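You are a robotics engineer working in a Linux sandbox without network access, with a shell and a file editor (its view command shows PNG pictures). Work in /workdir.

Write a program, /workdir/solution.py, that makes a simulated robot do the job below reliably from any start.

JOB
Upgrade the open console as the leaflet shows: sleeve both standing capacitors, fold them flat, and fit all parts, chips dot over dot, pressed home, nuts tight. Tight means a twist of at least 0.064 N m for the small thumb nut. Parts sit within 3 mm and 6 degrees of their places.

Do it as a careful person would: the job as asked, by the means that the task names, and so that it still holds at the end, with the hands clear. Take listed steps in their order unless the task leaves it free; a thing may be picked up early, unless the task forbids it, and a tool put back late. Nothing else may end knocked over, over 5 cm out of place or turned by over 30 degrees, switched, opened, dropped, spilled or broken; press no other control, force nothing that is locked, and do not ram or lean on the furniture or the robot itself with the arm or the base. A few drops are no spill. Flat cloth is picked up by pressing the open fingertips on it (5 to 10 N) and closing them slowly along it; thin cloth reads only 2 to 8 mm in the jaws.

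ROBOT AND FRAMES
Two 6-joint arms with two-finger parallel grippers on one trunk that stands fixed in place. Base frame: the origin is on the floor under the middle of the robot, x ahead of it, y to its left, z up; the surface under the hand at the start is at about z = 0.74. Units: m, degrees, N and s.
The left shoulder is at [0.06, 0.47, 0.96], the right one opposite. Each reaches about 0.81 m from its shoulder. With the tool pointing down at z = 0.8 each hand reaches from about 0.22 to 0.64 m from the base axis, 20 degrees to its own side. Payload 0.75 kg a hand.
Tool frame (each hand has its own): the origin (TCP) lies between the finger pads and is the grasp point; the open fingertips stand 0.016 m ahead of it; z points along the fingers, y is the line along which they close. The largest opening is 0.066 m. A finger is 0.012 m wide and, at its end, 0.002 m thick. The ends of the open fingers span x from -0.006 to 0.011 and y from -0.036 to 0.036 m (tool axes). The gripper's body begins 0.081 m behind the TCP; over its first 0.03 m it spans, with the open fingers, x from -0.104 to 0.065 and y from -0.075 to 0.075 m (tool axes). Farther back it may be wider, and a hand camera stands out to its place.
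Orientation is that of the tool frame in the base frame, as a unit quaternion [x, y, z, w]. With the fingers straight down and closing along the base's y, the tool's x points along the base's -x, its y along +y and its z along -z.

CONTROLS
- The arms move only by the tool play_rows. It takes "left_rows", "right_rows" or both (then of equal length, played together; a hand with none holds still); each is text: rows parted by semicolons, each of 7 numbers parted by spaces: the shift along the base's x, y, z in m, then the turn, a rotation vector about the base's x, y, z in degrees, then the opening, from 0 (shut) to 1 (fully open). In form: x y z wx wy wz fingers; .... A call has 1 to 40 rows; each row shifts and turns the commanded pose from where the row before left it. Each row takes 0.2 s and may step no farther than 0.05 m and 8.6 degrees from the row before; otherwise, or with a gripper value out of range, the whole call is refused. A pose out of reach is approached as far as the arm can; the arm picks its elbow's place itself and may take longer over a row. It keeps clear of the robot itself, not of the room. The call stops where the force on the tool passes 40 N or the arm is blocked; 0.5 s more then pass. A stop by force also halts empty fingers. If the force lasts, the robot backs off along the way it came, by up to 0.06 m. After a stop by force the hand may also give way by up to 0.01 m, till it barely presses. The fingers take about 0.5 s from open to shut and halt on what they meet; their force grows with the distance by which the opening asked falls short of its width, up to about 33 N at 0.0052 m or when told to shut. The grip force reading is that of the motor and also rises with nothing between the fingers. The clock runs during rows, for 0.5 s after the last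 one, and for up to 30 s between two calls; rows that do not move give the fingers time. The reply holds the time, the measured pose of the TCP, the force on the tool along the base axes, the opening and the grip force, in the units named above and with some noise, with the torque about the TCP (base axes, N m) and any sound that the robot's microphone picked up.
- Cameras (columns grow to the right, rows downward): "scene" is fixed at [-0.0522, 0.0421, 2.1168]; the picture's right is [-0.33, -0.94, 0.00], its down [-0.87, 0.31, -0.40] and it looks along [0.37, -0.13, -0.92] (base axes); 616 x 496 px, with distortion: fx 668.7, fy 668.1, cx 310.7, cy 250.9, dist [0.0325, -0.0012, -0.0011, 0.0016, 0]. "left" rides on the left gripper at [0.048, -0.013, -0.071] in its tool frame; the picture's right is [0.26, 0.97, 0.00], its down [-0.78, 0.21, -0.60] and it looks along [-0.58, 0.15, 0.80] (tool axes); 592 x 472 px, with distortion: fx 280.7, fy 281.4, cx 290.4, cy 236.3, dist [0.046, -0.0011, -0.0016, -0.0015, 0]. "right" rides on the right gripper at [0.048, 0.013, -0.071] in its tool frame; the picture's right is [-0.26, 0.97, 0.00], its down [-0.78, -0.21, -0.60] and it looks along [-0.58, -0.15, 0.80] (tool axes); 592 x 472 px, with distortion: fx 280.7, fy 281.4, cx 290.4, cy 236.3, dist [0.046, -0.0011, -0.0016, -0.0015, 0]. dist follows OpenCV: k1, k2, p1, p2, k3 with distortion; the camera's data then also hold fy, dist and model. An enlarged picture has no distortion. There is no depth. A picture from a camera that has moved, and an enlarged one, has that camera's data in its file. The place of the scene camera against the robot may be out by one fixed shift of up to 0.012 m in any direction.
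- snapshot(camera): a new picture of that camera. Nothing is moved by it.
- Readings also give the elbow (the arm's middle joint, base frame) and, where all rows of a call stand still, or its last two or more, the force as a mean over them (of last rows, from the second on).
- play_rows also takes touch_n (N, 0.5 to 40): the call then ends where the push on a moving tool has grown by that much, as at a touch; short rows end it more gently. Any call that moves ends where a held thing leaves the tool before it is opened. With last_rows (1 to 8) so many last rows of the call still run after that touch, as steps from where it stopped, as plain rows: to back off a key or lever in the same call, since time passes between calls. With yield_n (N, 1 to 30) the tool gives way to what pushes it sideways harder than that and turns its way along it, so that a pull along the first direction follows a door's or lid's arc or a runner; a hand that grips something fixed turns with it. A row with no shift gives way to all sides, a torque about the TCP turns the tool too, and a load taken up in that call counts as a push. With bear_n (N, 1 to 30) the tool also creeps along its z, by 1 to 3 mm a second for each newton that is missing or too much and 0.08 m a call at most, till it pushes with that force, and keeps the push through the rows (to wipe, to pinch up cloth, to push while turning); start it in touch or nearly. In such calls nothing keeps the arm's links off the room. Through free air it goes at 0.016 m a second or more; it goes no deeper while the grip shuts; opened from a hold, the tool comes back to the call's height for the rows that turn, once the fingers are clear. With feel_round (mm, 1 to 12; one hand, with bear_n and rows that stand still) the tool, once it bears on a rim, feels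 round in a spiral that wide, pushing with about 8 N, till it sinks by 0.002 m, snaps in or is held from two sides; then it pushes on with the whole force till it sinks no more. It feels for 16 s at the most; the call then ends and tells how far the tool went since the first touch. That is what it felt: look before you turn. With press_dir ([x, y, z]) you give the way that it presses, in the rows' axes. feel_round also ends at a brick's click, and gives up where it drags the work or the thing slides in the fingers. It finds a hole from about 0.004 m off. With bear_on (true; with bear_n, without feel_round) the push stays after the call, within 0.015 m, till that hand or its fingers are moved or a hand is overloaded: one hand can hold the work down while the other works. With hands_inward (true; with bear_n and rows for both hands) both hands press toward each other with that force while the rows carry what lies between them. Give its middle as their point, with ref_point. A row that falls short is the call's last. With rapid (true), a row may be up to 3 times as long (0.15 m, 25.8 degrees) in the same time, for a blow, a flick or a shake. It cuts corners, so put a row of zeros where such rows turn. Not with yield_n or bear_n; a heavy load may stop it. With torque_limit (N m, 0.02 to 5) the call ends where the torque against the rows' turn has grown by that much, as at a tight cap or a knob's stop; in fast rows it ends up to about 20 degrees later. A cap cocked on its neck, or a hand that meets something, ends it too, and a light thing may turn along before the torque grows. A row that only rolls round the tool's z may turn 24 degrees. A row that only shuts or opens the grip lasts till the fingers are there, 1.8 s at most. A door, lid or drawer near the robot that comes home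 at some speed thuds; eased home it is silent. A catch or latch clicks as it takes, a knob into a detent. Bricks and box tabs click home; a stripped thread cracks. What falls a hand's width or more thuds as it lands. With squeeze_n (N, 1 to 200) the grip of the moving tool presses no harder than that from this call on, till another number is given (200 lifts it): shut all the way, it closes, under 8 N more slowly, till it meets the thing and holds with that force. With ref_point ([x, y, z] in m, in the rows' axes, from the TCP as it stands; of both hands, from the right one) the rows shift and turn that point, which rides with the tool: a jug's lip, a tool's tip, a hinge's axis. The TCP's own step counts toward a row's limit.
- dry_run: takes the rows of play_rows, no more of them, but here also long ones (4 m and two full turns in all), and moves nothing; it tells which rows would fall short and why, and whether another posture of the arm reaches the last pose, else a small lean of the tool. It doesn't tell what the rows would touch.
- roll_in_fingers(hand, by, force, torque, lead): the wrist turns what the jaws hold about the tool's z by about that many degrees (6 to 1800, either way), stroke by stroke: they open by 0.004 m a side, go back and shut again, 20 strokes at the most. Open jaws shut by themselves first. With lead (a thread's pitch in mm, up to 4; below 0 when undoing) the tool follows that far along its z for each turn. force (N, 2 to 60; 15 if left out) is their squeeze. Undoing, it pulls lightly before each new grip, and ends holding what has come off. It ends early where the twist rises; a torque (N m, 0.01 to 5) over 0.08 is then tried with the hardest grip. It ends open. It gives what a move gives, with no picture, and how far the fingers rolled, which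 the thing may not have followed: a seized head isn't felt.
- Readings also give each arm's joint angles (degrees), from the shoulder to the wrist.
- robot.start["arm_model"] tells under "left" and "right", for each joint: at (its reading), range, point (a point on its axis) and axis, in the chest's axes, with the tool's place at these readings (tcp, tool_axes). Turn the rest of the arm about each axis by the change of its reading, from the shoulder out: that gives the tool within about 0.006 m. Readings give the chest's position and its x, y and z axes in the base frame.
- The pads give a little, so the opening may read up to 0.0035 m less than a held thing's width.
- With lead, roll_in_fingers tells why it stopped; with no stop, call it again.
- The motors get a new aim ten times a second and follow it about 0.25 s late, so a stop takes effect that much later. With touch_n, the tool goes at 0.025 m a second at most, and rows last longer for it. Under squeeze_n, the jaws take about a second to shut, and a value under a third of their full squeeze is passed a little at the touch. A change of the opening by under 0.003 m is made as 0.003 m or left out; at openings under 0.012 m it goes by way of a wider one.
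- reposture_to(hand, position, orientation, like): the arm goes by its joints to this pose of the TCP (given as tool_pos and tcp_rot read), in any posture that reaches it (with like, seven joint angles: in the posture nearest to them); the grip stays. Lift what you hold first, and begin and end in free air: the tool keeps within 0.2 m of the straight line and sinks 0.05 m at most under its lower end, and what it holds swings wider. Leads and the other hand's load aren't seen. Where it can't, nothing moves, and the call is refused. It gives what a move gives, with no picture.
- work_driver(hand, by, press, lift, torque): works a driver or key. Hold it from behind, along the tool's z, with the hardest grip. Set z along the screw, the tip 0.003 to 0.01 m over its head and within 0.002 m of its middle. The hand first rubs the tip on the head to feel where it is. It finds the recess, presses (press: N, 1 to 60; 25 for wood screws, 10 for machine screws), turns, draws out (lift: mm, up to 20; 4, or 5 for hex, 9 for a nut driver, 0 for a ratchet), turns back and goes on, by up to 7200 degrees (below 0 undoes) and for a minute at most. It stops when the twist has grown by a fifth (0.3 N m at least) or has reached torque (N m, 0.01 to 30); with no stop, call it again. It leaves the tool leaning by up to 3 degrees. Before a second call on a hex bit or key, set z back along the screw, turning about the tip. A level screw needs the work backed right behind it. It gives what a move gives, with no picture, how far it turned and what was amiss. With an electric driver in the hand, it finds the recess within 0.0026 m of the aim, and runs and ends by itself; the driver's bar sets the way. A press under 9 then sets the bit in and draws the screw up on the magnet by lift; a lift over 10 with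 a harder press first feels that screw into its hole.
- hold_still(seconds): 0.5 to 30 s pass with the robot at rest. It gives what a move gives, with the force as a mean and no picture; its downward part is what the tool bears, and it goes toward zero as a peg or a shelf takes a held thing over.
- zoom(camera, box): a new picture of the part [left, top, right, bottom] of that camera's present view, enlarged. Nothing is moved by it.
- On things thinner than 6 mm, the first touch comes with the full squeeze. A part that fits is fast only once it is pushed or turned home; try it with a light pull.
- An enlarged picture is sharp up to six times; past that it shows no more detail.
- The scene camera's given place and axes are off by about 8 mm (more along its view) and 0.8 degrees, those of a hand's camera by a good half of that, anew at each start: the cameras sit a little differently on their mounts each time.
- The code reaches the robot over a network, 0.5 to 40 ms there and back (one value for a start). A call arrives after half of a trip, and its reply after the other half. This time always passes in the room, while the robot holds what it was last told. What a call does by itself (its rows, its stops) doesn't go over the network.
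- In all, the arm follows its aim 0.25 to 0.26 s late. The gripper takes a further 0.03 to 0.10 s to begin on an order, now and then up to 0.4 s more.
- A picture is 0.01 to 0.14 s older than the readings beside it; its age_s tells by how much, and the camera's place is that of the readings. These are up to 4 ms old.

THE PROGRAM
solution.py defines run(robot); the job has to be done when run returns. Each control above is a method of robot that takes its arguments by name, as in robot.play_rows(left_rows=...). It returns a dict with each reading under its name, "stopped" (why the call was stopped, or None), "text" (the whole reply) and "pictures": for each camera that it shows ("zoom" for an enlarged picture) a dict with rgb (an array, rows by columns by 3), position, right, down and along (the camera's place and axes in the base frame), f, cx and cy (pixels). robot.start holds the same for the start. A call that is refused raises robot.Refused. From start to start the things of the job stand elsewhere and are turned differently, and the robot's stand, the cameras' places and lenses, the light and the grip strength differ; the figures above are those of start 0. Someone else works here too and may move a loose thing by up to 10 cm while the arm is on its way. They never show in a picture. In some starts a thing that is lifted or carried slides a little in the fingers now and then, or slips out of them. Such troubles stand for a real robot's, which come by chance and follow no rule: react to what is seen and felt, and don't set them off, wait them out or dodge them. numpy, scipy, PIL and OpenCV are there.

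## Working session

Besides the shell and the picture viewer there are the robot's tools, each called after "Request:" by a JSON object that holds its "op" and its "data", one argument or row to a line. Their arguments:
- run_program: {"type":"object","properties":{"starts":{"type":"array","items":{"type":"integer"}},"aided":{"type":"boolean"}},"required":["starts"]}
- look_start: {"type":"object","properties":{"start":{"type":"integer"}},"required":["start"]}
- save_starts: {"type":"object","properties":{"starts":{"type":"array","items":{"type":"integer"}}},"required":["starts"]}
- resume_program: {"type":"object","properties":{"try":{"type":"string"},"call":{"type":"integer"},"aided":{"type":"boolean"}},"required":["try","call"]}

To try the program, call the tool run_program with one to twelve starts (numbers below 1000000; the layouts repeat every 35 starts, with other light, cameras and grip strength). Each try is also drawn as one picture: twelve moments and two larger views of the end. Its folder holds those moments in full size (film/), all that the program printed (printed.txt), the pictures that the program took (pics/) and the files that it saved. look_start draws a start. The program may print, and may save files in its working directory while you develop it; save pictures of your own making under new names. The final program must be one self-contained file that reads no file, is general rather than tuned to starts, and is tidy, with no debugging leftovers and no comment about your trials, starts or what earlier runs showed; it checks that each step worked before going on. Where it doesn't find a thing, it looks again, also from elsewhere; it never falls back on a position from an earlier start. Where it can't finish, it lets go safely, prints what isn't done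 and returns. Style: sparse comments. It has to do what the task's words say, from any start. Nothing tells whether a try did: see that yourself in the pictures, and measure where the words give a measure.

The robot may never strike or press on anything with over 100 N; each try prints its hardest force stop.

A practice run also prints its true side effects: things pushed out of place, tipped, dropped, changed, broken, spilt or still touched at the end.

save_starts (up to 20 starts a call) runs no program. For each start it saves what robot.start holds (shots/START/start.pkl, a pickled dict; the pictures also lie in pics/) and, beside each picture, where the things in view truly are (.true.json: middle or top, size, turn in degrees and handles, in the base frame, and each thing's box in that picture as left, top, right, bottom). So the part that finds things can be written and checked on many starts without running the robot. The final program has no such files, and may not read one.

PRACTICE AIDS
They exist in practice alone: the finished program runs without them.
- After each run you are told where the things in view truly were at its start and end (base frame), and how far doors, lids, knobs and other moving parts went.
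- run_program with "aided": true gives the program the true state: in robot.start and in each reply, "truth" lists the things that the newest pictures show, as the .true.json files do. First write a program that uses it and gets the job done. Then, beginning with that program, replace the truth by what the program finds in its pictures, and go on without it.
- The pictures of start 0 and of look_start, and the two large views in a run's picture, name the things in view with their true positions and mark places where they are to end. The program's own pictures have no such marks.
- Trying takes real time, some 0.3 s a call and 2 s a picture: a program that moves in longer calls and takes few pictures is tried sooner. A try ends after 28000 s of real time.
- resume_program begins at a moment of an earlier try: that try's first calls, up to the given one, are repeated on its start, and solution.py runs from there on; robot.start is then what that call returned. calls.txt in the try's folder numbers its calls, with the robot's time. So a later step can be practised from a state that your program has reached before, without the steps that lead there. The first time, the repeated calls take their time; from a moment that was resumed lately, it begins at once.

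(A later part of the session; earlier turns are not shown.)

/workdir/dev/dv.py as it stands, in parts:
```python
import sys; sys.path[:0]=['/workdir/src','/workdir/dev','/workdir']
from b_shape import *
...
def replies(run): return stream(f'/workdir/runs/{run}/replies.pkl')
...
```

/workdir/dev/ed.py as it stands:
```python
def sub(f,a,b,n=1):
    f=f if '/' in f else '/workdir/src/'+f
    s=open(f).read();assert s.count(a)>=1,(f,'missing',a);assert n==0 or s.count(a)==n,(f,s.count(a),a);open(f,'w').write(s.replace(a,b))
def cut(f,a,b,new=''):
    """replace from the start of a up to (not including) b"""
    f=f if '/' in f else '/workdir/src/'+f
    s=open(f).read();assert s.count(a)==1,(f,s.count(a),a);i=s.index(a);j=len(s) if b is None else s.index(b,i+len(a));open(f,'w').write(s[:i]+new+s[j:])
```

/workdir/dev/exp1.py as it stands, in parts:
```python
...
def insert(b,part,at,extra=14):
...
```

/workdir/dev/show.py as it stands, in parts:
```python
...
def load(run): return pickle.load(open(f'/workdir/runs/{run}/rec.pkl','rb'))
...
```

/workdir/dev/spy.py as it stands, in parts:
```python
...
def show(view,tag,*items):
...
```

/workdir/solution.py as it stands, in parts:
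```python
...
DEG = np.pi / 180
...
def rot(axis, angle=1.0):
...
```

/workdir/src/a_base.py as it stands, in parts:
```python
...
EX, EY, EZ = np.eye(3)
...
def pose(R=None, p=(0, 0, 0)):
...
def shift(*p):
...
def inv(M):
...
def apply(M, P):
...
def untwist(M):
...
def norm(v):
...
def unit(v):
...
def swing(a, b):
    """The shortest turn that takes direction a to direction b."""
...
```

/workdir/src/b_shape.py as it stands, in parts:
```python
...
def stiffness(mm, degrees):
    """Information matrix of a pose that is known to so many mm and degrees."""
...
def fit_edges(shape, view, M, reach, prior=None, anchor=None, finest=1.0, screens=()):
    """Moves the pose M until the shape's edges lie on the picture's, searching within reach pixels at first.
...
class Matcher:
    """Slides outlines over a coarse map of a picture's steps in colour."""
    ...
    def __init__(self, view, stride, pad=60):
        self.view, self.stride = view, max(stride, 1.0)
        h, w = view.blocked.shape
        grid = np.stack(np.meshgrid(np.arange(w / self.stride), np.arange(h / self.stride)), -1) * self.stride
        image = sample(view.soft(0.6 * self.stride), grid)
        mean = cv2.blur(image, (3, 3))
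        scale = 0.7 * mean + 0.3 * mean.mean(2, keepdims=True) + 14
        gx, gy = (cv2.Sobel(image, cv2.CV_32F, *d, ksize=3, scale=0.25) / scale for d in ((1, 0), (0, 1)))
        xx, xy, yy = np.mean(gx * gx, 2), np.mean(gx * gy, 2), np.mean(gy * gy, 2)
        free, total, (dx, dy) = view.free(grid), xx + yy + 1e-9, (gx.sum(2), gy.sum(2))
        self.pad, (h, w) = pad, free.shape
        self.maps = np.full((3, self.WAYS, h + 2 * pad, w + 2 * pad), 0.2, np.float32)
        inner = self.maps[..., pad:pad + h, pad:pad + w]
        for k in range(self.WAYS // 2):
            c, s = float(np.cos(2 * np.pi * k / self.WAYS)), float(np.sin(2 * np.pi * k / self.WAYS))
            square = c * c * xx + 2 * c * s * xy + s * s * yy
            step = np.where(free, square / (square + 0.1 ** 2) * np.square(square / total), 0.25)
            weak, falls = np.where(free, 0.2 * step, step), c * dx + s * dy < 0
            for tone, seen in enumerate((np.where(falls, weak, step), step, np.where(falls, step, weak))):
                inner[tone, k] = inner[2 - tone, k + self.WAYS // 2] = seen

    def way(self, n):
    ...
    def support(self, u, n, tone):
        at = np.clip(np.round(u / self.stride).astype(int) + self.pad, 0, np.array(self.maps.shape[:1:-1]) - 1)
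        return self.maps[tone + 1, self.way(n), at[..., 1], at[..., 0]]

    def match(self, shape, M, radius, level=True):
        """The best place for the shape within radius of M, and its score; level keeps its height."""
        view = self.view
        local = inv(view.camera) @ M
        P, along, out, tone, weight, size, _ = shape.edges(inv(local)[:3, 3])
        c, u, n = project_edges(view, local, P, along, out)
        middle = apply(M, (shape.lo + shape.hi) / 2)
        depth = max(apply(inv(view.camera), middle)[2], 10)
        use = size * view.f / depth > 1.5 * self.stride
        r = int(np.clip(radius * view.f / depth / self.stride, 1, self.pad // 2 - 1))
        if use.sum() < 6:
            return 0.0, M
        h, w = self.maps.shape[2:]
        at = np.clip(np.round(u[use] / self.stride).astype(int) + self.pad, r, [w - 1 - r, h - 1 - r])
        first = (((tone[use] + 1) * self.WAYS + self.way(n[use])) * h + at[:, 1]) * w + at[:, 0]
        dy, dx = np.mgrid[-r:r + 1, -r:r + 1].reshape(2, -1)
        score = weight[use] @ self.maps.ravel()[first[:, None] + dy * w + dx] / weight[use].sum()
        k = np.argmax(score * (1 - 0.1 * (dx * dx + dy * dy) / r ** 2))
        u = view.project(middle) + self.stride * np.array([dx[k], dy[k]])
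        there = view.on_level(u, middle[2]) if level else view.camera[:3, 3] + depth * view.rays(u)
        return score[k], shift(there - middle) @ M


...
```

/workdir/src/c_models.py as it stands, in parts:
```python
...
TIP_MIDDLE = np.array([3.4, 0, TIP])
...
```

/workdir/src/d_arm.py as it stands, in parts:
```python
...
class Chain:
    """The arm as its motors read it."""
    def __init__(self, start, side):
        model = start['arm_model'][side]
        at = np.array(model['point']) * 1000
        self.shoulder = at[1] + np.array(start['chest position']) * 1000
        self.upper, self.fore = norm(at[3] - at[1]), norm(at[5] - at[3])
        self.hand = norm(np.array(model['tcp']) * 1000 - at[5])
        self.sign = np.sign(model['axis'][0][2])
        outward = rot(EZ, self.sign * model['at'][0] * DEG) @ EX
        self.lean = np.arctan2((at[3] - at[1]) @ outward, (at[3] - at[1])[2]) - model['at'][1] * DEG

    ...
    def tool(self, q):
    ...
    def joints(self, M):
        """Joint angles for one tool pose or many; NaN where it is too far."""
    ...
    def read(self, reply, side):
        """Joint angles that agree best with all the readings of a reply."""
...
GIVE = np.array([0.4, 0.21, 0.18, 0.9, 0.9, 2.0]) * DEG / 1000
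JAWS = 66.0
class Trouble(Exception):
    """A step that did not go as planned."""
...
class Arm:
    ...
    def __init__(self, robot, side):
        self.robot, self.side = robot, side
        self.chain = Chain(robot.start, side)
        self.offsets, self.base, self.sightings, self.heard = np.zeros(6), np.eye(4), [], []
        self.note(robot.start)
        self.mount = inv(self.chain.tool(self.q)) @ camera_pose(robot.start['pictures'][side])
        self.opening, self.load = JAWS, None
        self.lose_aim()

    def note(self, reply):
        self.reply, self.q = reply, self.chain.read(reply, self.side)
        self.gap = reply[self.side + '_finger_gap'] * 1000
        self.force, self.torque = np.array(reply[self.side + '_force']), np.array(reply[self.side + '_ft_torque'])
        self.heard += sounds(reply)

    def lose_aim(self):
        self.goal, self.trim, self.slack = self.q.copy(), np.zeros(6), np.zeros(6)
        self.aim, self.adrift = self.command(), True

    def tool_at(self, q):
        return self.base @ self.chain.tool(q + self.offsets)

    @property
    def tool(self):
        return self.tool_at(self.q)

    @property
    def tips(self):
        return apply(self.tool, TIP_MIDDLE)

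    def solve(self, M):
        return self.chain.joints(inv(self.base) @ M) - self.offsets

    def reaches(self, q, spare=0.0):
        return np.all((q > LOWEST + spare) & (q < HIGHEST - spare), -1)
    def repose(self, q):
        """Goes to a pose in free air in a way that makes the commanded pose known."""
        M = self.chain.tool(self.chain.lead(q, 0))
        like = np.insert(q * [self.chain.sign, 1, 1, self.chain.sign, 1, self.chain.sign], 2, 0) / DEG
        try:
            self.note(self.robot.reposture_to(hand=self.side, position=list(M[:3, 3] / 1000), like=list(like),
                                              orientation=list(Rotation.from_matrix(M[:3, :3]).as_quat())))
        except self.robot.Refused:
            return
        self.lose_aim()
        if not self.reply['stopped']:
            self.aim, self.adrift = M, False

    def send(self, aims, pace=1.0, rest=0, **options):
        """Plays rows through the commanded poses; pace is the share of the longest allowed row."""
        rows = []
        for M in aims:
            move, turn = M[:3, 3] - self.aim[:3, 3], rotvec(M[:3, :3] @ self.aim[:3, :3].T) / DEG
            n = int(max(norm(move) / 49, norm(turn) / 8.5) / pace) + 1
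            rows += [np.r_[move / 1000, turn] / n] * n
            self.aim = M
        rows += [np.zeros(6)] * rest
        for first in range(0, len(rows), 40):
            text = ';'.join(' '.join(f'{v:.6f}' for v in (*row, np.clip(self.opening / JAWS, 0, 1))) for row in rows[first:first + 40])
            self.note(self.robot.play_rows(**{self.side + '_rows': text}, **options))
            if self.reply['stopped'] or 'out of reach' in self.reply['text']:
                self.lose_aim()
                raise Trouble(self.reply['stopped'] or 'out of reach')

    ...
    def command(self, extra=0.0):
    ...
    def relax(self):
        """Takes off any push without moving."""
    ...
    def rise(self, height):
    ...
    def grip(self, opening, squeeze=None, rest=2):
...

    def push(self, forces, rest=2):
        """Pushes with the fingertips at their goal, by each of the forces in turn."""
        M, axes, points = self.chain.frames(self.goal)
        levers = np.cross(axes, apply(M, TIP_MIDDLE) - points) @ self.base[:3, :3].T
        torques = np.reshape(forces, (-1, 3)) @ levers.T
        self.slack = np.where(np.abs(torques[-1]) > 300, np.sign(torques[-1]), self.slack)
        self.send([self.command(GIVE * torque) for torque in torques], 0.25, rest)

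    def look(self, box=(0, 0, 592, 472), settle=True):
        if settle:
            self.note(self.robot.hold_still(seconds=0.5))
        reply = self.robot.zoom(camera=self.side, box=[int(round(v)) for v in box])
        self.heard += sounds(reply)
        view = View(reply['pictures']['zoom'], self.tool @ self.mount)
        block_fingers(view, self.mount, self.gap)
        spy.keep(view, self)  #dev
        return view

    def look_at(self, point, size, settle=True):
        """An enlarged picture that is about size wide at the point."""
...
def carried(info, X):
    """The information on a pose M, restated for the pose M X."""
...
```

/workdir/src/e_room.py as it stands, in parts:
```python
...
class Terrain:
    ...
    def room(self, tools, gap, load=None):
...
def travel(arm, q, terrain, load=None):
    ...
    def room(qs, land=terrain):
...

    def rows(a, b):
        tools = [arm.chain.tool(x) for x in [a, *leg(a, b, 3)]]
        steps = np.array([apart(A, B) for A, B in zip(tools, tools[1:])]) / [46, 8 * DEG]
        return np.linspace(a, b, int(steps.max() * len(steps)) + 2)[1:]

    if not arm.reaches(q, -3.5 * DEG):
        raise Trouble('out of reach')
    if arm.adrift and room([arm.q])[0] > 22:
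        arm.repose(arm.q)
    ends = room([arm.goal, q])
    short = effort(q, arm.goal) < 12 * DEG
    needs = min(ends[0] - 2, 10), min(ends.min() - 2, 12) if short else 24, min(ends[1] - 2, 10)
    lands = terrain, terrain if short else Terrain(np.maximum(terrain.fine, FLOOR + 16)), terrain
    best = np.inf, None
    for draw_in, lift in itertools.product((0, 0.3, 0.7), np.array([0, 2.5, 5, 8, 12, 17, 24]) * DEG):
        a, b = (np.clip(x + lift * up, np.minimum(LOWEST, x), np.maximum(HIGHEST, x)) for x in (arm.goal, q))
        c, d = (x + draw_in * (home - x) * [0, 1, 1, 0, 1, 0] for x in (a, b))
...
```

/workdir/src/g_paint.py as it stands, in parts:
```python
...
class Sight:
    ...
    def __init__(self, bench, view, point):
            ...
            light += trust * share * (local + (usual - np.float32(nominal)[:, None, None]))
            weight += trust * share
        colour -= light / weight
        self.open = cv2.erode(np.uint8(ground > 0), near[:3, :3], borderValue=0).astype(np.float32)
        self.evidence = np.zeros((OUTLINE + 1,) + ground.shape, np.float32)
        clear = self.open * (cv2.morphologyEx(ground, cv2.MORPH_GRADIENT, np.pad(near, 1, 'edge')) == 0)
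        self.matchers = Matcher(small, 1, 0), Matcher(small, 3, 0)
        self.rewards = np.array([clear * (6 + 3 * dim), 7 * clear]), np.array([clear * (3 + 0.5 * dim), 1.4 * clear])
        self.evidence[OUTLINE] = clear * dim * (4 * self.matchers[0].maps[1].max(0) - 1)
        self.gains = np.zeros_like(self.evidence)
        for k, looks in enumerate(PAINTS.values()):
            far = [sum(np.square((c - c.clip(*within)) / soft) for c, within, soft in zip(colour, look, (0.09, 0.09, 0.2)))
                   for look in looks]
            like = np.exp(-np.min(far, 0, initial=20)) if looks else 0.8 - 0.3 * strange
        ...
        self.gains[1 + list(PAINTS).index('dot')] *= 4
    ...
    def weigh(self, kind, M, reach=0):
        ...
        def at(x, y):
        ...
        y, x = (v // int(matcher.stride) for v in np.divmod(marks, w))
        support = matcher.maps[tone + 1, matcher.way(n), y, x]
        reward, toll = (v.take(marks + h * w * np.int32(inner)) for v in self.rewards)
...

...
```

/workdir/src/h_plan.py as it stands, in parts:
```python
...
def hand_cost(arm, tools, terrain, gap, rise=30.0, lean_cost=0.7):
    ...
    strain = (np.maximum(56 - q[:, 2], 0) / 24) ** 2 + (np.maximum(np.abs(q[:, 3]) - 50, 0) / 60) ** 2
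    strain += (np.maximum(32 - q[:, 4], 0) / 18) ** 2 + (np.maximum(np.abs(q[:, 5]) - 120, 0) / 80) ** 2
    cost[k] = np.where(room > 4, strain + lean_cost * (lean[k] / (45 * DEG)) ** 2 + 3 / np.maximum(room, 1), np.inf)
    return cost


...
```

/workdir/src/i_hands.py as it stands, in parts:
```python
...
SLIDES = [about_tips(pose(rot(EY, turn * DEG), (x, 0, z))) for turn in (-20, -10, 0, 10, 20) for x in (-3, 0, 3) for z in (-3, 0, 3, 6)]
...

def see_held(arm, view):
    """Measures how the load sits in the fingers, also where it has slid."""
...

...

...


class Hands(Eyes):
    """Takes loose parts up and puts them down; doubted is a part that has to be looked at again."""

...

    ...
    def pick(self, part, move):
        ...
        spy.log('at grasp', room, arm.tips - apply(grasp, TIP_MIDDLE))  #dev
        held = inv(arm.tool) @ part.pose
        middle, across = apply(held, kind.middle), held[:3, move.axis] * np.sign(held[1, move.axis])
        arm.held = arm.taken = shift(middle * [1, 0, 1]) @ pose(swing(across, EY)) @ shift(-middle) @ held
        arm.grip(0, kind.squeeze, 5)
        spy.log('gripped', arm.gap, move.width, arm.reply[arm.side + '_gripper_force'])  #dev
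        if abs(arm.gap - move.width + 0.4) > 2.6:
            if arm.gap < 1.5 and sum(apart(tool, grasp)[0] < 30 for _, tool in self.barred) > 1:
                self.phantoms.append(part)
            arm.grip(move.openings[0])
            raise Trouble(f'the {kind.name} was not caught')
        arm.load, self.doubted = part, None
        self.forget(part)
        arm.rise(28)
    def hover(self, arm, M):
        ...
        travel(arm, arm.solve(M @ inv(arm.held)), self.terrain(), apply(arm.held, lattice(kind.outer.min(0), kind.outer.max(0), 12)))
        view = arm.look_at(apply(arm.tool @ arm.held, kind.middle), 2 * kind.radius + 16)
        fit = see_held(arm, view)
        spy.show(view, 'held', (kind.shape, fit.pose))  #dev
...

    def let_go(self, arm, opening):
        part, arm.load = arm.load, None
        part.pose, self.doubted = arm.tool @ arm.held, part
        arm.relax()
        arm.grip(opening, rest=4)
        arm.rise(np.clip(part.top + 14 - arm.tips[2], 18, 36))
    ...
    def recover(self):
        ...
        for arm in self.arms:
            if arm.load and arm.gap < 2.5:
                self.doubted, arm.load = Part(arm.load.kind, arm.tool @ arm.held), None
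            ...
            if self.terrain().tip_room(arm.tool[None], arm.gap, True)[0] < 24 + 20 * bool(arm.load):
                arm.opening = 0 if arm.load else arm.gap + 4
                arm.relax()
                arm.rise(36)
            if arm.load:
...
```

```bash
cd /workdir && python3 dev/tr.py 012_start13 1109 1146 | cut -c1-200; python3 dev/tr.py 012_start0 770 790 | cut -c1-200
```

```text
1110 play r 2 [-0.64 -2.5  -6.85] 0.0 -> [468.86 -36.36 795.98] gap 12.9 15.5 [-5.2, -4.6, 1.3]  
1111 play r 2 [ 1.26  0.18 -1.7 ] 0.0 -> [469.84 -35.46 795.37] gap 12.9 16.2 [3.7, 3.2, 2.8]  
1112 play r 2 [ 0.74 -0.28  0.09] 0.0 -> [469.75 -35.6  794.88] gap 12.9 16.3 [-0.4, -0.1, 3.8]  
1113 play r 2 [ 0.79 -0.2   0.11] 0.0 -> [470.19 -36.1  791.58] gap 12.9 15.8 [6.3, 7.0, 2.6]  
1114 play r 2 [ 0.59  0.05 -0.44] 0.0 -> [470.19 -36.1  791.58] gap 12.9 16.1 [4.1, 5.7, 6.3]  
1115 play r 2 [ 0.03  0.02 -2.  ] 0.0 -> [470.27 -36.08 791.47] gap 12.9 15.6 [5.7, 6.5, 8.6]  
1116 play r 2 [ 2.33  2.52 15.29] 0.0 -> [471.36 -36.04 796.08] gap 12.9 16.0 [-11.6, -10.9, -1.8]  
1117 play r 12 [0.92 0.18 2.63] 0.0 -> [472.92 -29.52 796.39] gap 12.9 16.0 [5.4, 5.5, -1.0]  
1118 play r 2 [1.18 0.01 1.41] 0.0 -> [473.77 -28.98 798.3 ] gap 12.9 15.6 [-11.1, -9.0, -2.4]  
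1119 play r 2 [ 3.01  2.54 21.69] 0.0 -> [475.76 -28.58 806.9 ] gap 12.9 15.1 [7.8, 7.9, -3.5]  
1120 hold r 1 [0. 0. 0.] -66.0 -> [475.97 -28.53 807.32] gap 12.9 15.7 [1.6, 2.6, -3.2]  
1122 play r 2 [ -0.23  -1.91 -10.66] 0.0 -> [476.61 -28.34 807.52] gap 12.9 16.2 [3.6, 3.9, 0.0]  
1123 play r 3 [ 2.19  1.75 27.12] 0.0 -> [477.12 -28.66 819.01] gap 12.9 16.0 [-0.8, -0.4, -5.8]  
1124 play r 34 [-11.36  -4.47 -38.76] 0.0 -> [469.42 -37.22 806.56] gap 12.9 15.5 [-11.5, -10.5, 1.3]  
1125 hold r 1 [0. 0. 0.] -66.0 -> [469.62 -36.92 805.56] gap 12.9 15.7 [-14.6, -13.8, 0.6]  
1127 hold r 1 [0. 0. 0.] -66.0 -> [469.82 -36.82 805.66] gap 12.9 15.5 [-12.2, -11.8, 0.5]  
1129 play r 2 [ 1.16  4.3  -1.73] 0.0 -> [471.46 -34.61 802.96] gap 12.9 16.2 [-13.3, -13.4, 0.9]  
1130 hold r 1 [0. 0. 0.] -66.0 -> [471.39 -34.23 802.86] gap 12.9 15.8 [-5.3, -5.1, 2.1]  
1132 play r 2 [-2.85 -2.44 -8.07] 0.0 -> [469.93 -35.61 796.56] gap 12.9 15.5 [-9.9, -8.9, 0.4]  
1133 play r 2 [-0.06 -0.07 -1.89] 0.0 -> [469.48 -35.61 795.97] gap 12.9 16.2 [-3.1, -3.0, 1.8]  
1134 play r 2 [ 0.15 -0.09 -2.2 ] 0.0 -> [469.78 -35.71 794.27] gap 12.9 16.0 [3.8, 3.3, 3.1]  
1135 play r 2 [ 0.03 -0.03 -1.98] 0.0 -> [469.68 -36.01 792.67] gap 12.9 16.0 [3.7, 2.6, 3.8]  
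1136 play r 2 [ 0.04  0.15 -1.96] 0.0 -> [469.78 -36.01 792.57] gap 12.9 16.4 [-1.1, -2.4, 7.7]  
1137 play r 2 [ 0.03  0.03 -2.  ] 0.0 -> [470.   -35.89 790.86] gap 12.9 15.6 [9.2, 6.8, 10.3]  
1138 play r 2 [ 0.03  0.03 -2.  ] 0.0 -> [470.04 -35.78 790.56] gap 12.9 15.9 [7.9, 6.5, 10.7]  
1139 play r 2 [ 3.81  2.06 19.8 ] 0.0 -> [468.73 -36.87 790.67] gap 12.9 15.9 [-3.4, -2.4, -2.1]  
1140 play r 12 [-1.11 -0.91 -2.  ] 0.0 -> [469.86 -29.07 792.12] gap 12.9 16.2 [5.4, 6.0, -1.0]  
1141 play r 2 [0.69 1.22 2.39] 0.0 -> [469.31 -29.45 792.59] gap 12.9 16.0 [-18.8, -16.7, -7.3]  
1142 play r 2 [ 1.71  1.88 20.15] 0.0 -> [474.16 -27.36 807.26] gap 0.8 0.1 [-13.1, -12.3, -0.9] stopped in row 2 (right hand): the held thing left the tool; the commanded pose is now the measured one
1143 play r 2 [0. 0. 0.] 4.8 -> [474.16 -27.36 807.16] gap 5.3 0.0 [3.7, 3.5, 0.9]  
1144 play r 4 [ 0.47  0.47 50.58] 4.8 -> [472.74 -28.63 836.24] gap 5.3 0.1 [-0.8, -1.8, -5.2]  
1145 repo r 1 [0. 0. 0.] -66.0 -> [472.74 -28.93 834.24] gap 5.3 0.0 [14.1, 12.6, 0.7]  
1146 play r 5 [-15.07 -36.84  95.81] 66.0 -> [460.34 -62.25 924.23] gap 65.7 0.0 [14.5, 13.9, 2.2]  
771 play r 2 [-2.15 -1.82 -6.74] 0.0 -> [440.02 -88.52 793.59] gap 13.6 13.1 [2.5, 2.6, 3.3]  
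772 play r 2 [-0.28 -0.06 -2.6 ] 0.0 -> [440.02 -88.62 791.09] gap 13.6 14.0 [2.2, 2.7, 3.2]  
773 play r 2 [-0.34 -0.   -0.03] 0.0 -> [439.26 -89.45 789.58] gap 13.6 13.5 [2.7, 3.1, 1.5]  
774 play r 2 [0.05 0.42 0.03] 0.0 -> [438.69 -89.52 788.69] gap 13.1 15.4 [-5.6, -6.5, 1.0]  
775 play r 2 [ 0.42  0.4  -0.93] 0.0 -> [438.69 -89.52 788.39] gap 13.1 16.4 [-5.0, -5.7, 3.2]  
776 play r 2 [ 0.01  0.02 -2.  ] 0.0 -> [438.79 -89.12 787.29] gap 12.9 15.9 [-4.0, -3.2, 4.2]  
777 play r 2 [ 0.01  0.02 -2.  ] 0.0 -> [438.79 -89.12 787.29] gap 12.9 16.0 [-7.9, -7.4, 5.4]  
778 play r 2 [ 2.18  2.75 14.76] 0.0 -> [438.55 -89.34 787.28] gap 12.9 15.8 [2.4, 3.1, 1.2]  
779 play r 15 [-0.2  -0.15 -2.01] 0.0 -> [436.78 -87.75 786.71] gap 13.1 15.6 [-5.6, -7.1, -1.6]  
780 play r 2 [ 0.67 -1.65  1.32] 0.0 -> [436.79 -87.75 786.71] gap 13.1 15.9 [0.9, 0.7, -1.7]  
781 play r 2 [ 2.69  2.54 17.53] 0.0 -> [436.11 -89.05 787.79] gap 13.1 15.7 [-5.8, -5.2, -11.4]  
782 hold r 1 [0. 0. 0.] -66.0 -> [436.21 -88.95 788.19] gap 13.1 16.4 [-4.7, -5.7, -12.0]  
784 play r 2 [ -3.23  -3.66 -16.08] 0.0 -> [436.63 -89.08 788.29] gap 13.1 15.4 [1.1, 0.3, -6.0]  
785 play r 4 [0. 0. 0.] 23.0 -> [436.1  -89.1  787.39] gap 23.0 0.2 [-1.0, -0.7, -1.0]  
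786 play r 3 [ 1.79  1.62 35.67] 23.0 -> [436.53 -89.18 812.39] gap 23.0 0.1 [-1.4, -1.1, -4.6]  
787 play r 2 [0. 0. 0.] 45.0 -> [436.67 -88.66 813.09] gap 45.1 0.0 [3.6, 3.8, -3.9]  
788 play r 40 [-6.15 -3.65 15.74] 26.0 -> [437.06 -92.6  832.73] gap 26.0 0.0 [10.7, 12.2, -1.1]  
789 play r 4 [ -0.39  -0.32 -44.44] 26.0 -> [438.94 -91.07 808.62] gap 26.0 0.1 [0.4, 0.5, 4.0]  
790 hold r 1 [0. 0. 0.] -66.0 -> [438.71 -91.17 808.31] gap 26.0 0.0 [1.2, 0.9, 3.4]  
```

```bash
cd /workdir && cat > dev/t30.py <<'E'
import sys; sys.path[:0]=['/workdir/dev','/workdir/src']
from dv import *
from d_arm import *
run,h,a,b=sys.argv[1],sys.argv[2],int(sys.argv[3]),int(sys.argv[4])
R=replies(run);st=R[0][3];ch=Chain(st,h);aim=None
for n,name,kw,d in R[1:]:
    if name=='reposture_to' and kw['hand']==h: aim=pose(Ro.from_quat(kw['orientation']).as_matrix(),np.array(kw['position'])*1000)
    elif name=='play_rows' and h+'_rows' in kw and aim is not None:
        for row in kw[h+'_rows'].split(';'):
            v=np.array(row.split(),float);aim=pose(rot(v[3:6]*DEG)@aim[:3,:3],aim[:3,3]+1000*v[:3])
    else: continue
    if a<=n<=b:
        q=ch.read(d,h);qc=ch.joints(aim)
        print(n,len(kw.get(h+'_rows','').split(';')),'q',np.round(q/DEG,1),'e',np.round((qc-q)/DEG,2),'miss',np.round(ch.tool(q)[:3,3]-aim[:3,3],1),'F',d[h+'_force'],'gap',round(d[h+'_finger_gap']*1000,1))
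E
python3 dev/t30.py 012_start13 right 1105 1142; echo; python3 dev/t30.py 012_start0 right 775 830
```

```text
1107 2 q [ 43.5  61.5  35.7   9.7  80.6 -62. ] e [-0.01 -1.3   1.53  0.32 -1.35 -0.14] miss [-0.6 -1.7 -5.8] F [-3.8, -3.7, 2.3] gap 12.9
1110 2 q [ 43.5  61.6  36.3   9.7  80.3 -62.1] e [-0.16 -1.3   1.98  0.32 -1.66 -0.39] miss [-1.2 -0.1 -3.3] F [-5.2, -4.6, 1.3] gap 12.9
1111 2 q [ 43.5  61.6  36.4   9.8  79.8 -62.2] e [-0.19 -1.21  2.01  0.23 -1.7  -0.42] miss [-1.5  0.6 -2.2] F [3.7, 3.2, 2.8] gap 12.9
1112 2 q [ 43.5  61.6  36.4   9.7  79.8 -62.2] e [-0.25 -1.24  1.97  0.2  -1.76 -0.47] miss [-2.3  0.7 -2.8] F [-0.4, -0.1, 3.8] gap 12.9
1113 2 q [ 43.5  61.7  37.    9.6  79.1 -62.4] e [-0.28 -1.28  1.42  0.25 -1.22 -0.31] miss [-2.8  0.4 -6.1] F [6.3, 7.0, 2.6] gap 12.9
1114 2 q [ 43.5  61.7  37.    9.6  79.1 -62.4] e [-0.32 -1.3   1.54  0.27 -1.48 -0.33] miss [-3.4  0.3 -5.7] F [4.1, 5.7, 6.3] gap 12.9
1115 2 q [ 43.5  61.7  37.    9.7  79.1 -62.4] e [-0.3  -1.16  1.62  0.24 -1.67 -0.29] miss [-3.3  0.4 -3.8] F [5.7, 6.5, 8.6] gap 12.9
1116 2 q [ 43.6  61.9  35.6   9.2  80.3 -62.4] e [-0.26 -1.87  1.01  0.3  -1.18  0.01] miss [ -4.7  -1.9 -14.5] F [-11.6, -10.9, -1.8] gap 12.9
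1117 12 q [ 43.5  62.   35.5   9.1  80.1 149.7] e [-0.15 -1.67 -0.05  0.04 -0.07  0.38] miss [ -4.3  -2.1 -17.8] F [5.4, 5.5, -1.0] gap 12.9
1118 2 q [ 43.5  62.   35.1   9.   80.3 149.7] e [-0.2  -1.66  0.03  0.   -0.16  0.01] miss [ -4.7  -1.6 -17.3] F [-11.1, -9.0, -2.4] gap 12.9
1119 2 q [ 43.4  62.   33.5   8.9  81.7 149.7] e [-0.05 -3.15  0.54 -0.13 -0.58  0.27] miss [ -5.6  -3.8 -30.4] F [7.8, 7.9, -3.5] gap 12.9
1122 2 q [ 43.5  61.9  33.6   8.7  81.4 149.7] e [-0.2  -1.56 -0.47  0.    0.22  0.06] miss [ -4.7  -1.7 -19. ] F [3.6, 3.9, 0.0] gap 12.9
1123 3 q [ 43.5  61.5  32.2   8.6  83.2 149.8] e [-0.15 -3.02 -0.51 -0.06  0.12  0.21] miss [ -6.4  -3.7 -34.7] F [-0.8, -0.4, -5.8] gap 12.9
1124 34 q [ 43.2  59.7  38.1  10.5  79.6 -63.1] e [-0.12 -1.17  0.94  0.32 -1.05 -0.16] miss [-2.1 -1.6 -7.5] F [-11.5, -10.5, 1.3] gap 12.9
1129 2 q [ 43.3  60.6  37.   10.2  79.4 -62.9] e [ 0.14 -1.24  0.71  0.03 -0.95  0.31] miss [-1.4 -3.3 -9.4] F [-13.3, -13.4, 0.9] gap 12.9
1132 2 q [ 43.4  60.7  38.   10.   78.7 -62.9] e [ 0.06 -1.2   0.95  0.22 -0.66  0.1 ] miss [-0.1 -1.8 -7.6] F [-9.9, -8.9, 0.4] gap 12.9
1133 2 q [ 43.4  60.8  37.9  10.   78.8 -62.9] e [ 0.03 -1.21  1.21  0.22 -0.99  0.12] miss [-0.3 -1.7 -6.4] F [-3.1, -3.0, 1.8] gap 12.9
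1134 2 q [ 43.4  60.9  38.1  10.   78.4 -62.9] e [ 0.03 -1.1   1.09  0.24 -0.91  0.16] miss [-0.3 -1.7 -5.9] F [3.8, 3.3, 3.1] gap 12.9
1135 2 q [ 43.4  60.9  38.4  10.1  78.2 -62.9] e [ 0.08 -0.99  0.95  0.18 -0.9   0.23] miss [-0.3 -2.  -5.5] F [3.7, 2.6, 3.8] gap 12.9
1136 2 q [ 43.4  60.9  38.4  10.1  78.1 -62.9] e [ 0.08 -0.87  1.07  0.22 -1.15  0.23] miss [-0.2 -2.2 -3.6] F [-1.1, -2.4, 7.7] gap 12.9
1137 2 q [ 43.3  60.9  38.7  10.2  77.7 -63. ] e [ 0.1  -0.72  0.83  0.17 -0.94  0.3 ] miss [-0.1 -2.1 -3.3] F [9.2, 6.8, 10.3] gap 12.9
1138 2 q [ 43.4  60.9  38.8  10.2  77.6 -63. ] e [ 0.09 -0.57  0.86  0.19 -1.07  0.3 ] miss [-0.1 -2.1 -1.6] F [7.9, 6.5, 10.7] gap 12.9
1139 2 q [ 43.4  60.9  38.7  10.2  78.  -62.6] e [-0.03 -1.84 -0.37  0.19 -0.3  -0.06] miss [ -5.1  -5.1 -21.4] F [-3.4, -2.4, -2.1] gap 12.9
1140 12 q [ 43.3  60.8  38.8  10.5  77.6 149.9] e [ 0.03 -1.65 -0.35 -0.14  0.36  0.45] miss [ -3.2  -2.9 -19. ] F [5.4, 6.0, -1.0] gap 12.9
1141 2 q [ 43.3  60.9  38.6  10.5  78.  150.1] e [-0.05 -1.89 -0.17  0.22 -0.25  0.21] miss [ -4.4  -4.5 -20.9] F [-18.8, -16.7, -7.3] gap 12.9
1142 2 q [ 43.1  60.9  35.9  10.6  79.9 150.5] e [ 0.23 -3.4   1.76 -0.   -1.09  0.16] miss [ -1.4  -4.4 -26.4] F [-13.1, -12.3, -0.9] gap 0.8

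775 2 q [  45.1   48.4   63.3    0.9   70.5 -134.1] e [-0.03 -0.32 -0.34  0.16 -0.23  0.14] miss [-2.3 -2.6 -4.6] F [-5.0, -5.7, 3.2] gap 13.1
776 2 q [  45.    48.5   63.2    1.    70.4 -134.2] e [ 0.02 -0.34 -0.14  0.   -0.42  0.18] miss [-2.1 -2.4 -3.8] F [-4.0, -3.2, 4.2] gap 12.9
777 2 q [  45.    48.5   63.2    1.    70.4 -134.2] e [ 0.01 -0.16 -0.07  0.05 -0.66  0.16] miss [-2.  -2.4 -1.8] F [-7.9, -7.4, 5.4] gap 12.9
778 2 q [  45.    48.6   63.2    1.    70.5 -134.2] e [ 0.07 -1.57 -0.38 -0.01 -0.25  0.28] miss [ -4.5  -5.3 -16.5] F [2.4, 3.1, 1.2] gap 12.9
779 15 q [ 45.   48.5  63.4   0.7  70.5 149.7] e [ 0.12 -1.36 -0.5   0.36 -0.32  0.53] miss [ -3.6  -6.8 -15.2] F [-5.6, -7.1, -1.6] gap 13.1
780 2 q [ 45.   48.5  63.4   0.7  70.5 149.8] e [ 0.07 -1.56 -0.39 -0.01 -0.15  0.17] miss [ -4.2  -5.2 -16.5] F [0.9, 0.7, -1.7] gap 13.1
781 2 q [ 45.   48.5  63.1   0.6  71.2 149.8] e [ 0.05 -3.16 -0.66  0.15 -0.13  0.25] miss [ -7.5  -8.9 -32.9] F [-5.8, -5.2, -11.4] gap 13.1
784 2 q [ 45.   48.5  63.    0.5  71.2 149.8] e [ 0.06 -1.56 -0.36  0.12 -0.14  0.21] miss [ -3.8  -5.2 -16.3] F [1.1, 0.3, -6.0] gap 13.1
785 4 q [ 45.   48.6  63.1   0.6  71.2 149.8] e [ 0.05 -1.61 -0.44  0.05 -0.1   0.21] miss [ -4.4  -5.3 -17.1] F [-1.0, -0.7, -1.0] gap 23.0
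786 3 q [ 45.   46.5  62.    0.5  74.3 149.8] e [ 0.07 -2.64 -0.63  0.06 -0.11  0.35] miss [ -5.7  -6.9 -27.9] F [-1.4, -1.1, -4.6] gap 23.0
787 2 q [ 45.   46.4  62.1   0.5  74.2 150.2] e [ 0.05 -2.52 -0.68  0.05 -0.01 -0.03] miss [ -5.7  -6.5 -27.1] F [3.6, 3.8, -3.9] gap 45.1
788 40 q [  45.6   42.3   65.8   -1.1   72.  -149.9] e [ 0.17 -2.7   0.35 -0.01 -0.55  0.12] miss [ -2.3  -4.6 -23.4] F [10.7, 12.2, -1.1] gap 26.0
789 4 q [  45.7   44.8   66.1   -1.3   69.4 -149.8] e [ 0.15 -0.36  0.09  0.15 -0.47  0.01] miss [-0.  -2.8 -2.9] F [0.4, 0.5, 4.0] gap 26.0
792 2 q [  45.7   45.5   66.6   -1.2   68.1 -149.8] e [ 0.07 -0.27  0.19  0.26 -0.65  0.01] miss [-0.2 -2.4 -1.6] F [2.2, 2.1, 3.9] gap 26.0
793 2 q [  45.7   46.6   66.9   -1.2   66.7 -149.8] e [ 0.08 -0.34  0.29  0.31 -0.67  0.03] miss [ 0.1 -2.4 -1.7] F [2.3, 1.3, 3.2] gap 26.0
794 2 q [  45.7   47.    67.    -1.2   66.3 -149.8] e [ 0.07 -0.45  0.28  0.37 -0.63  0.03] miss [ 0.1 -2.6 -2.8] F [2.7, 2.7, 3.2] gap 26.0
795 4 q [  45.7   47.1   67.4   -0.8   66.1 -150.1] e [ 0.07 -0.48 -0.11 -0.03 -0.41  0.37] miss [-2.  -2.8 -5. ] F [-7.3, -7.5, 0.0] gap 13.8
796 16 q [ 45.6  47.1  67.3  -1.1  66.3 149.9] e [ 0.14 -1.63 -0.39  0.36 -0.51  0.17] miss [ -4.1  -7.7 -17.1] F [-2.7, -4.1, -1.9] gap 13.1
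797 2 q [ 45.6  47.1  67.3  -1.   66.2 149.9] e [ 0.14 -1.63 -0.39  0.35 -0.5   0.23] miss [ -4.1  -7.7 -17.2] F [1.3, 1.5, 0.3] gap 26.0
798 16 q [  45.6   47.    67.2   -0.8   66.2 -150. ] e [ 0.14 -1.88 -0.35  0.15 -0.04  0.08] miss [ -3.7  -6.3 -19.3] F [7.4, 5.9, -0.7] gap 26.0
801 2 q [  45.6   46.1   67.7   -0.7   66.1 -149.9] e [ 0.17 -2.71  0.19  0.01 -0.35  0.3 ] miss [ -3.7  -6.1 -24.5] F [11.7, 10.7, -3.8] gap 26.0
802 2 q [  45.6   46.1   67.7   -0.7   66.1 -149.9] e [ 0.18 -2.68  0.14 -0.07 -0.22  0.31] miss [ -3.6  -5.8 -24.3] F [11.1, 10.6, -2.5] gap 26.0
803 2 q [  45.6   46.5   67.9   -0.7   66.  -149.9] e [ 0.18 -0.46  0.13 -0.15 -0.43  0.32] miss [-0.6 -2.3 -3.7] F [0.1, 0.2, 2.2] gap 26.0
804 4 q [  45.7   46.5   67.9   -0.9   65.9 -149.9] e [ 0.13 -0.48  0.12 -0.03 -0.4   0.32] miss [-0.6 -2.3 -3.9] F [-5.0, -5.1, 4.6] gap 13.8
805 16 q [ 45.7  46.5  67.9  -1.2  65.7 149.7] e [ 0.13 -1.61 -0.26  0.2  -0.21  0.33] miss [ -3.2  -5.9 -16.3] F [-7.8, -8.5, -5.8] gap 13.1
806 2 q [ 45.6  46.5  67.9  -1.1  65.8 149.7] e [ 0.14 -1.61 -0.26  0.09 -0.23  0.36] miss [ -3.4  -5.8 -16.3] F [0.6, 0.6, 0.3] gap 26.0
807 16 q [  45.6   46.4   67.9   -1.1   66.2 -149.7] e [ 0.14 -1.8  -0.34  0.14 -0.29 -0.2 ] miss [ -4.   -6.7 -18.4] F [-2.0, -2.7, -3.2] gap 26.0
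810 2 q [  45.7   46.1   67.9   -0.9   66.2 -149.8] e [ 0.15 -2.82  0.12 -0.04 -0.49  0.1 ] miss [ -4.8  -6.7 -25.8] F [2.4, 2.1, -5.3] gap 26.0
811 2 q [  45.7   46.1   68.    -0.9   65.5 -149.8] e [ 0.13 -0.31  0.15 -0.09 -0.3   0.14] miss [-0.1 -1.4 -2.2] F [2.6, 2.6, 4.0] gap 26.0
812 4 q [  45.7   46.3   67.9   -1.2   65.7 -149.6] e [ 0.13 -0.5   0.25  0.19 -0.44 -0.03] miss [ 0.2 -2.3 -3.5] F [-5.8, -7.8, 2.1] gap 13.8
813 16 q [ 45.7  46.3  68.   -1.2  65.5 149.4] e [ 0.06 -1.64 -0.17  0.19  0.02  0.52] miss [ -2.8  -4.5 -16.2] F [5.8, 3.6, -4.2] gap 13.8
814 2 q [ 45.8  46.3  68.   -1.2  65.5 149.4] e [ 0.06 -1.65 -0.17  0.12  0.04  0.53] miss [ -2.9  -4.4 -16.2] F [0.0, -0.3, -0.9] gap 25.8
815 16 q [  45.7   46.3   67.6   -1.    66.6 -150.2] e [ 0.09 -1.91  0.16 -0.04 -0.69  0.12] miss [ -4.   -5.1 -17. ] F [3.2, 3.2, -1.4] gap 25.8
818 2 q [  45.7   46.2   67.7   -1.    66.3 -149.8] e [ 0.07 -1.94  0.21 -0.04 -0.58  0.18] miss [ -3.8  -4.6 -17.1] F [5.8, 6.1, -0.8] gap 25.8
819 2 q [  45.7   46.2   68.2   -1.2   65.7 -149.8] e [ 0.04 -0.36 -0.01  0.11 -0.35  0.22] miss [-1.  -2.2 -3.4] F [2.0, 2.0, 2.6] gap 25.8
820 4 q [  45.8   46.4   68.1   -1.2   65.7 -149.8] e [-0.   -0.52  0.02  0.11 -0.38  0.2 ] miss [-1.6 -2.1 -4.7] F [-3.1, -3.0, 3.5] gap 13.3
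821 16 q [ 45.7  46.3  68.3  -1.4  66.2 149.9] e [ 0.05 -1.65 -0.41  0.3  -0.8   0.25] miss [ -5.5  -7.8 -17.3] F [-7.7, -8.1, -3.1] gap 12.9
822 2 q [ 45.7  46.3  68.1  -1.3  66.  149.8] e [ 0.05 -1.64 -0.23  0.28 -0.53  0.26] miss [ -4.2  -6.4 -16.5] F [0.2, -0.2, -0.2] gap 26.0
823 16 q [  45.7   46.2   67.9   -1.1   66.2 -149.9] e [ 0.11 -1.82 -0.11  0.04 -0.42 -0.  ] miss [ -3.9  -5.7 -17.5] F [4.9, 5.4, -1.5] gap 26.0
826 2 q [  45.7   45.5   68.6   -0.9   65.9 -149.9] e [ 0.22 -2.8   0.51 -0.15 -0.74  0.36] miss [ -3.6  -5.9 -23.6] F [10.6, 11.7, -2.9] gap 26.0
827 2 q [  45.7   45.5   68.6   -0.9   66.  -149.9] e [ 0.23 -2.79  0.51 -0.16 -0.6   0.39] miss [ -3.2  -5.6 -23.5] F [10.3, 10.7, -3.8] gap 26.0
828 2 q [  45.7   45.4   68.8   -1.    65.9 -149.9] e [ 0.2  -2.72  0.36 -0.1  -0.43  0.4 ] miss [ -3.2  -5.6 -23.5] F [11.0, 11.8, -3.7] gap 26.0
829 2 q [  45.7   45.9   69.1   -1.1   65.6 -149.8] e [ 0.18 -0.51  0.12  0.05 -0.49  0.34] miss [-0.4 -3.  -4.1] F [-3.9, -4.1, 2.2] gap 26.0
830 4 q [  45.9   46.1   69.    -1.2   65.5 -149.7] e [ 0.02 -0.68  0.22  0.13 -0.46  0.25] miss [-1.1 -2.  -5.2] F [0.7, 0.6, 4.4] gap 13.6
```

```bash
cd /workdir/dev && cat > /tmp/e1.py <<'E'
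import sys; sys.path.insert(0,'/workdir/dev')
from ed import *
# ---- arm
sub('d_arm.py',"self.opening, self.load = JAWS, None\n","self.opening, self.load, self.slipped = JAWS, None, False\n")
sub('d_arm.py',"""    def solve(self, M):""","""    @property
    def lost_load(self):
        return self.load is not None and (self.slipped or self.gap < 2.5)

    def solve(self, M):""")
sub('d_arm.py',"""                self.lose_aim()
                raise Trouble(""","""                self.lose_aim()
                self.slipped |= 'left the tool' in self.reply['text']
                raise Trouble(""")
sub('d_arm.py',"def push(self, forces, rest=2):\n        \"\"\"Pushes with the fingertips at their goal, by each of the forces in turn.\"\"\"","def push(self, force, **options):\n        \"\"\"Pushes down with the fingertips at their goal.\"\"\"")
cut('d_arm.py',"        torques = np.reshape(forces","    def look(self","""        torques = -force * levers[:, 2]
        self.slack = np.where(np.abs(torques) > 300, np.sign(torques), self.slack)
        self.send([self.command(GIVE * torques)], 0.25, 3, **options)

""")
sub('e_room.py',"""    if arm.adrift and room([arm.q])[0] > 22:
""","""    if arm.adrift and -10 < room([arm.q])[0] <= 22:
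        arm.rise(34)
    if arm.adrift and room([arm.q])[0] > 22:
""")
# ---- matcher memory
sub('b_shape.py',"np.full((3, self.WAYS, h + 2 * pad, w + 2 * pad), 0.2, np.float32)","np.full((3, self.WAYS, h + 2 * pad, w + 2 * pad), 51, np.uint8)")
sub('b_shape.py',"inner[tone, k] = inner[2 - tone, k + self.WAYS // 2] = seen","inner[tone, k] = inner[2 - tone, k + self.WAYS // 2] = np.uint8(255 * seen + 0.5)")
sub('b_shape.py',"return self.maps[tone + 1, self.way(n), at[..., 1], at[..., 0]]","return self.maps[tone + 1, self.way(n), at[..., 1], at[..., 0]] / 255")
sub('b_shape.py',"/ weight[use].sum()\n        k =","/ (255 * weight[use].sum())\n        k =")
sub('g_paint.py',"(4 * self.matchers[0].maps[1].max(0) - 1)","(self.matchers[0].maps[1].max(0) / 64 - 1)")
sub('g_paint.py',"support = matcher.maps[tone + 1, matcher.way(n), y, x]","support = matcher.maps[tone + 1, matcher.way(n), y, x] / 255")
# ---- hands
cut('i_hands.py',"def see_held(arm, view):","class Hands(Eyes)",'''def see_held(arm):
    """Measures how the load sits in the fingers, also where it has slid."""
    kind = arm.load.kind
    view = arm.look_at(apply(arm.tool @ arm.held, kind.middle), 2 * kind.radius + 16)
    shape, matcher = kind.shape, Matcher(view, 0.35 * view.f / 90)

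    def fitted(held, anchor, loose):
        prior = carried(stiffness((loose, 0.3, 0.8 * loose), (1, 4 * loose, 1.5)), shift(-TIP_MIDDLE) @ anchor)
        M = matcher.match(shape, arm.tool @ held, 2, False)[1]
        return fit_edges(shape, view, M, 0.8 * view.f / 90, prior, arm.tool @ anchor)

    if arm.lost_load:
        raise Trouble(f'the {kind.name} has slipped out')
    fit = fitted(arm.held, arm.taken, 1)
    if fit.score < 0.8:
        slid = max((S @ arm.held for S in SLIDES), key=lambda held: matcher.match(shape, arm.tool @ held, 2, False)[0])
        other = fitted(slid, slid, 2)
        ranges = [norm(apply(f.pose, kind.middle) - view.camera[:3, 3]) for f in (fit, other)]
        if other.score > max(fit.score + 0.06 + 0.025 * np.ptp(ranges), 0.4):
            spy.log('slid', fit.score, other.score, untwist(shift(-TIP_MIDDLE) @ inv(arm.tool) @ other.pose @ inv(arm.taken) @ shift(TIP_MIDDLE)) / [1, 1, 1, DEG, DEG, DEG])  #dev
            fit, arm.taken = other, inv(arm.tool) @ other.pose
    spy.log('held', fit.score, fit.seen, untwist(shift(-TIP_MIDDLE) @ inv(arm.tool) @ fit.pose @ inv(arm.taken) @ shift(TIP_MIDDLE)) / [1, 1, 1, DEG, DEG, DEG], arm.gap); spy.show(view, 'held', (shape, fit.pose))  #dev
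    if fit.score > 0.35:
        arm.held = inv(arm.tool) @ fit.pose
    return fit


''')
sub('i_hands.py',"""        held = inv(arm.tool) @ part.pose
        middle, across = apply(held, kind.middle), held[:3, move.axis] * np.sign(held[1, move.axis])
        arm.held = arm.taken = shift(middle * [1, 0, 1]) @ pose(swing(across, EY)) @ shift(-middle) @ held
        arm.grip(0, kind.squeeze, 5)
""","""        arm.grip(0, kind.squeeze, 5)
        held = inv(arm.tool) @ part.pose
        middle, across = apply(held, kind.middle), held[:3, move.axis] * np.sign(held[1, move.axis])
        arm.held = arm.taken = shift(middle * [1, 0, 1]) @ pose(swing(across, EY)) @ shift(-middle) @ held
""")
sub('i_hands.py',"arm.load, self.doubted = part, None\n        self.forget","arm.load, arm.slipped, self.doubted = part, False, None\n        self.forget")
cut('i_hands.py',"        view = arm.look_at(apply(arm.tool @ arm.held, kind.middle), 2 * kind.radius + 16)\n        fit = see_held(arm, view)","    def let_go","        return see_held(arm)\n\n")
sub('i_hands.py',"""        arm.relax()
        arm.grip(opening, rest=4)""","""        arm.grip(opening, rest=4)""")
sub('i_hands.py',"if arm.load and arm.gap < 2.5:","if arm.lost_load:")
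sub('i_hands.py',"""                arm.opening = 0 if arm.load else arm.gap + 4
                arm.relax()
""","""                arm.grip(0 if arm.load else arm.gap + 4)
""")
sub('h_plan.py',"""    strain += (np.maximum(32""","""    strain += 3 * np.maximum(0.17 - unit(tools[k, :3, :3] @ (arm.mount[:3, 3] - TIP_MIDDLE))[:, 2], 0)
    strain += (np.maximum(32""")
E
python3 /tmp/e1.py && grep -n "push(" ../src/*.py
```

```text
../src/d_arm.py:249:    def push(self, force, **options):
../src/j_job.py:344:            arm.push([[0, 0, -force]], rest=3)
```

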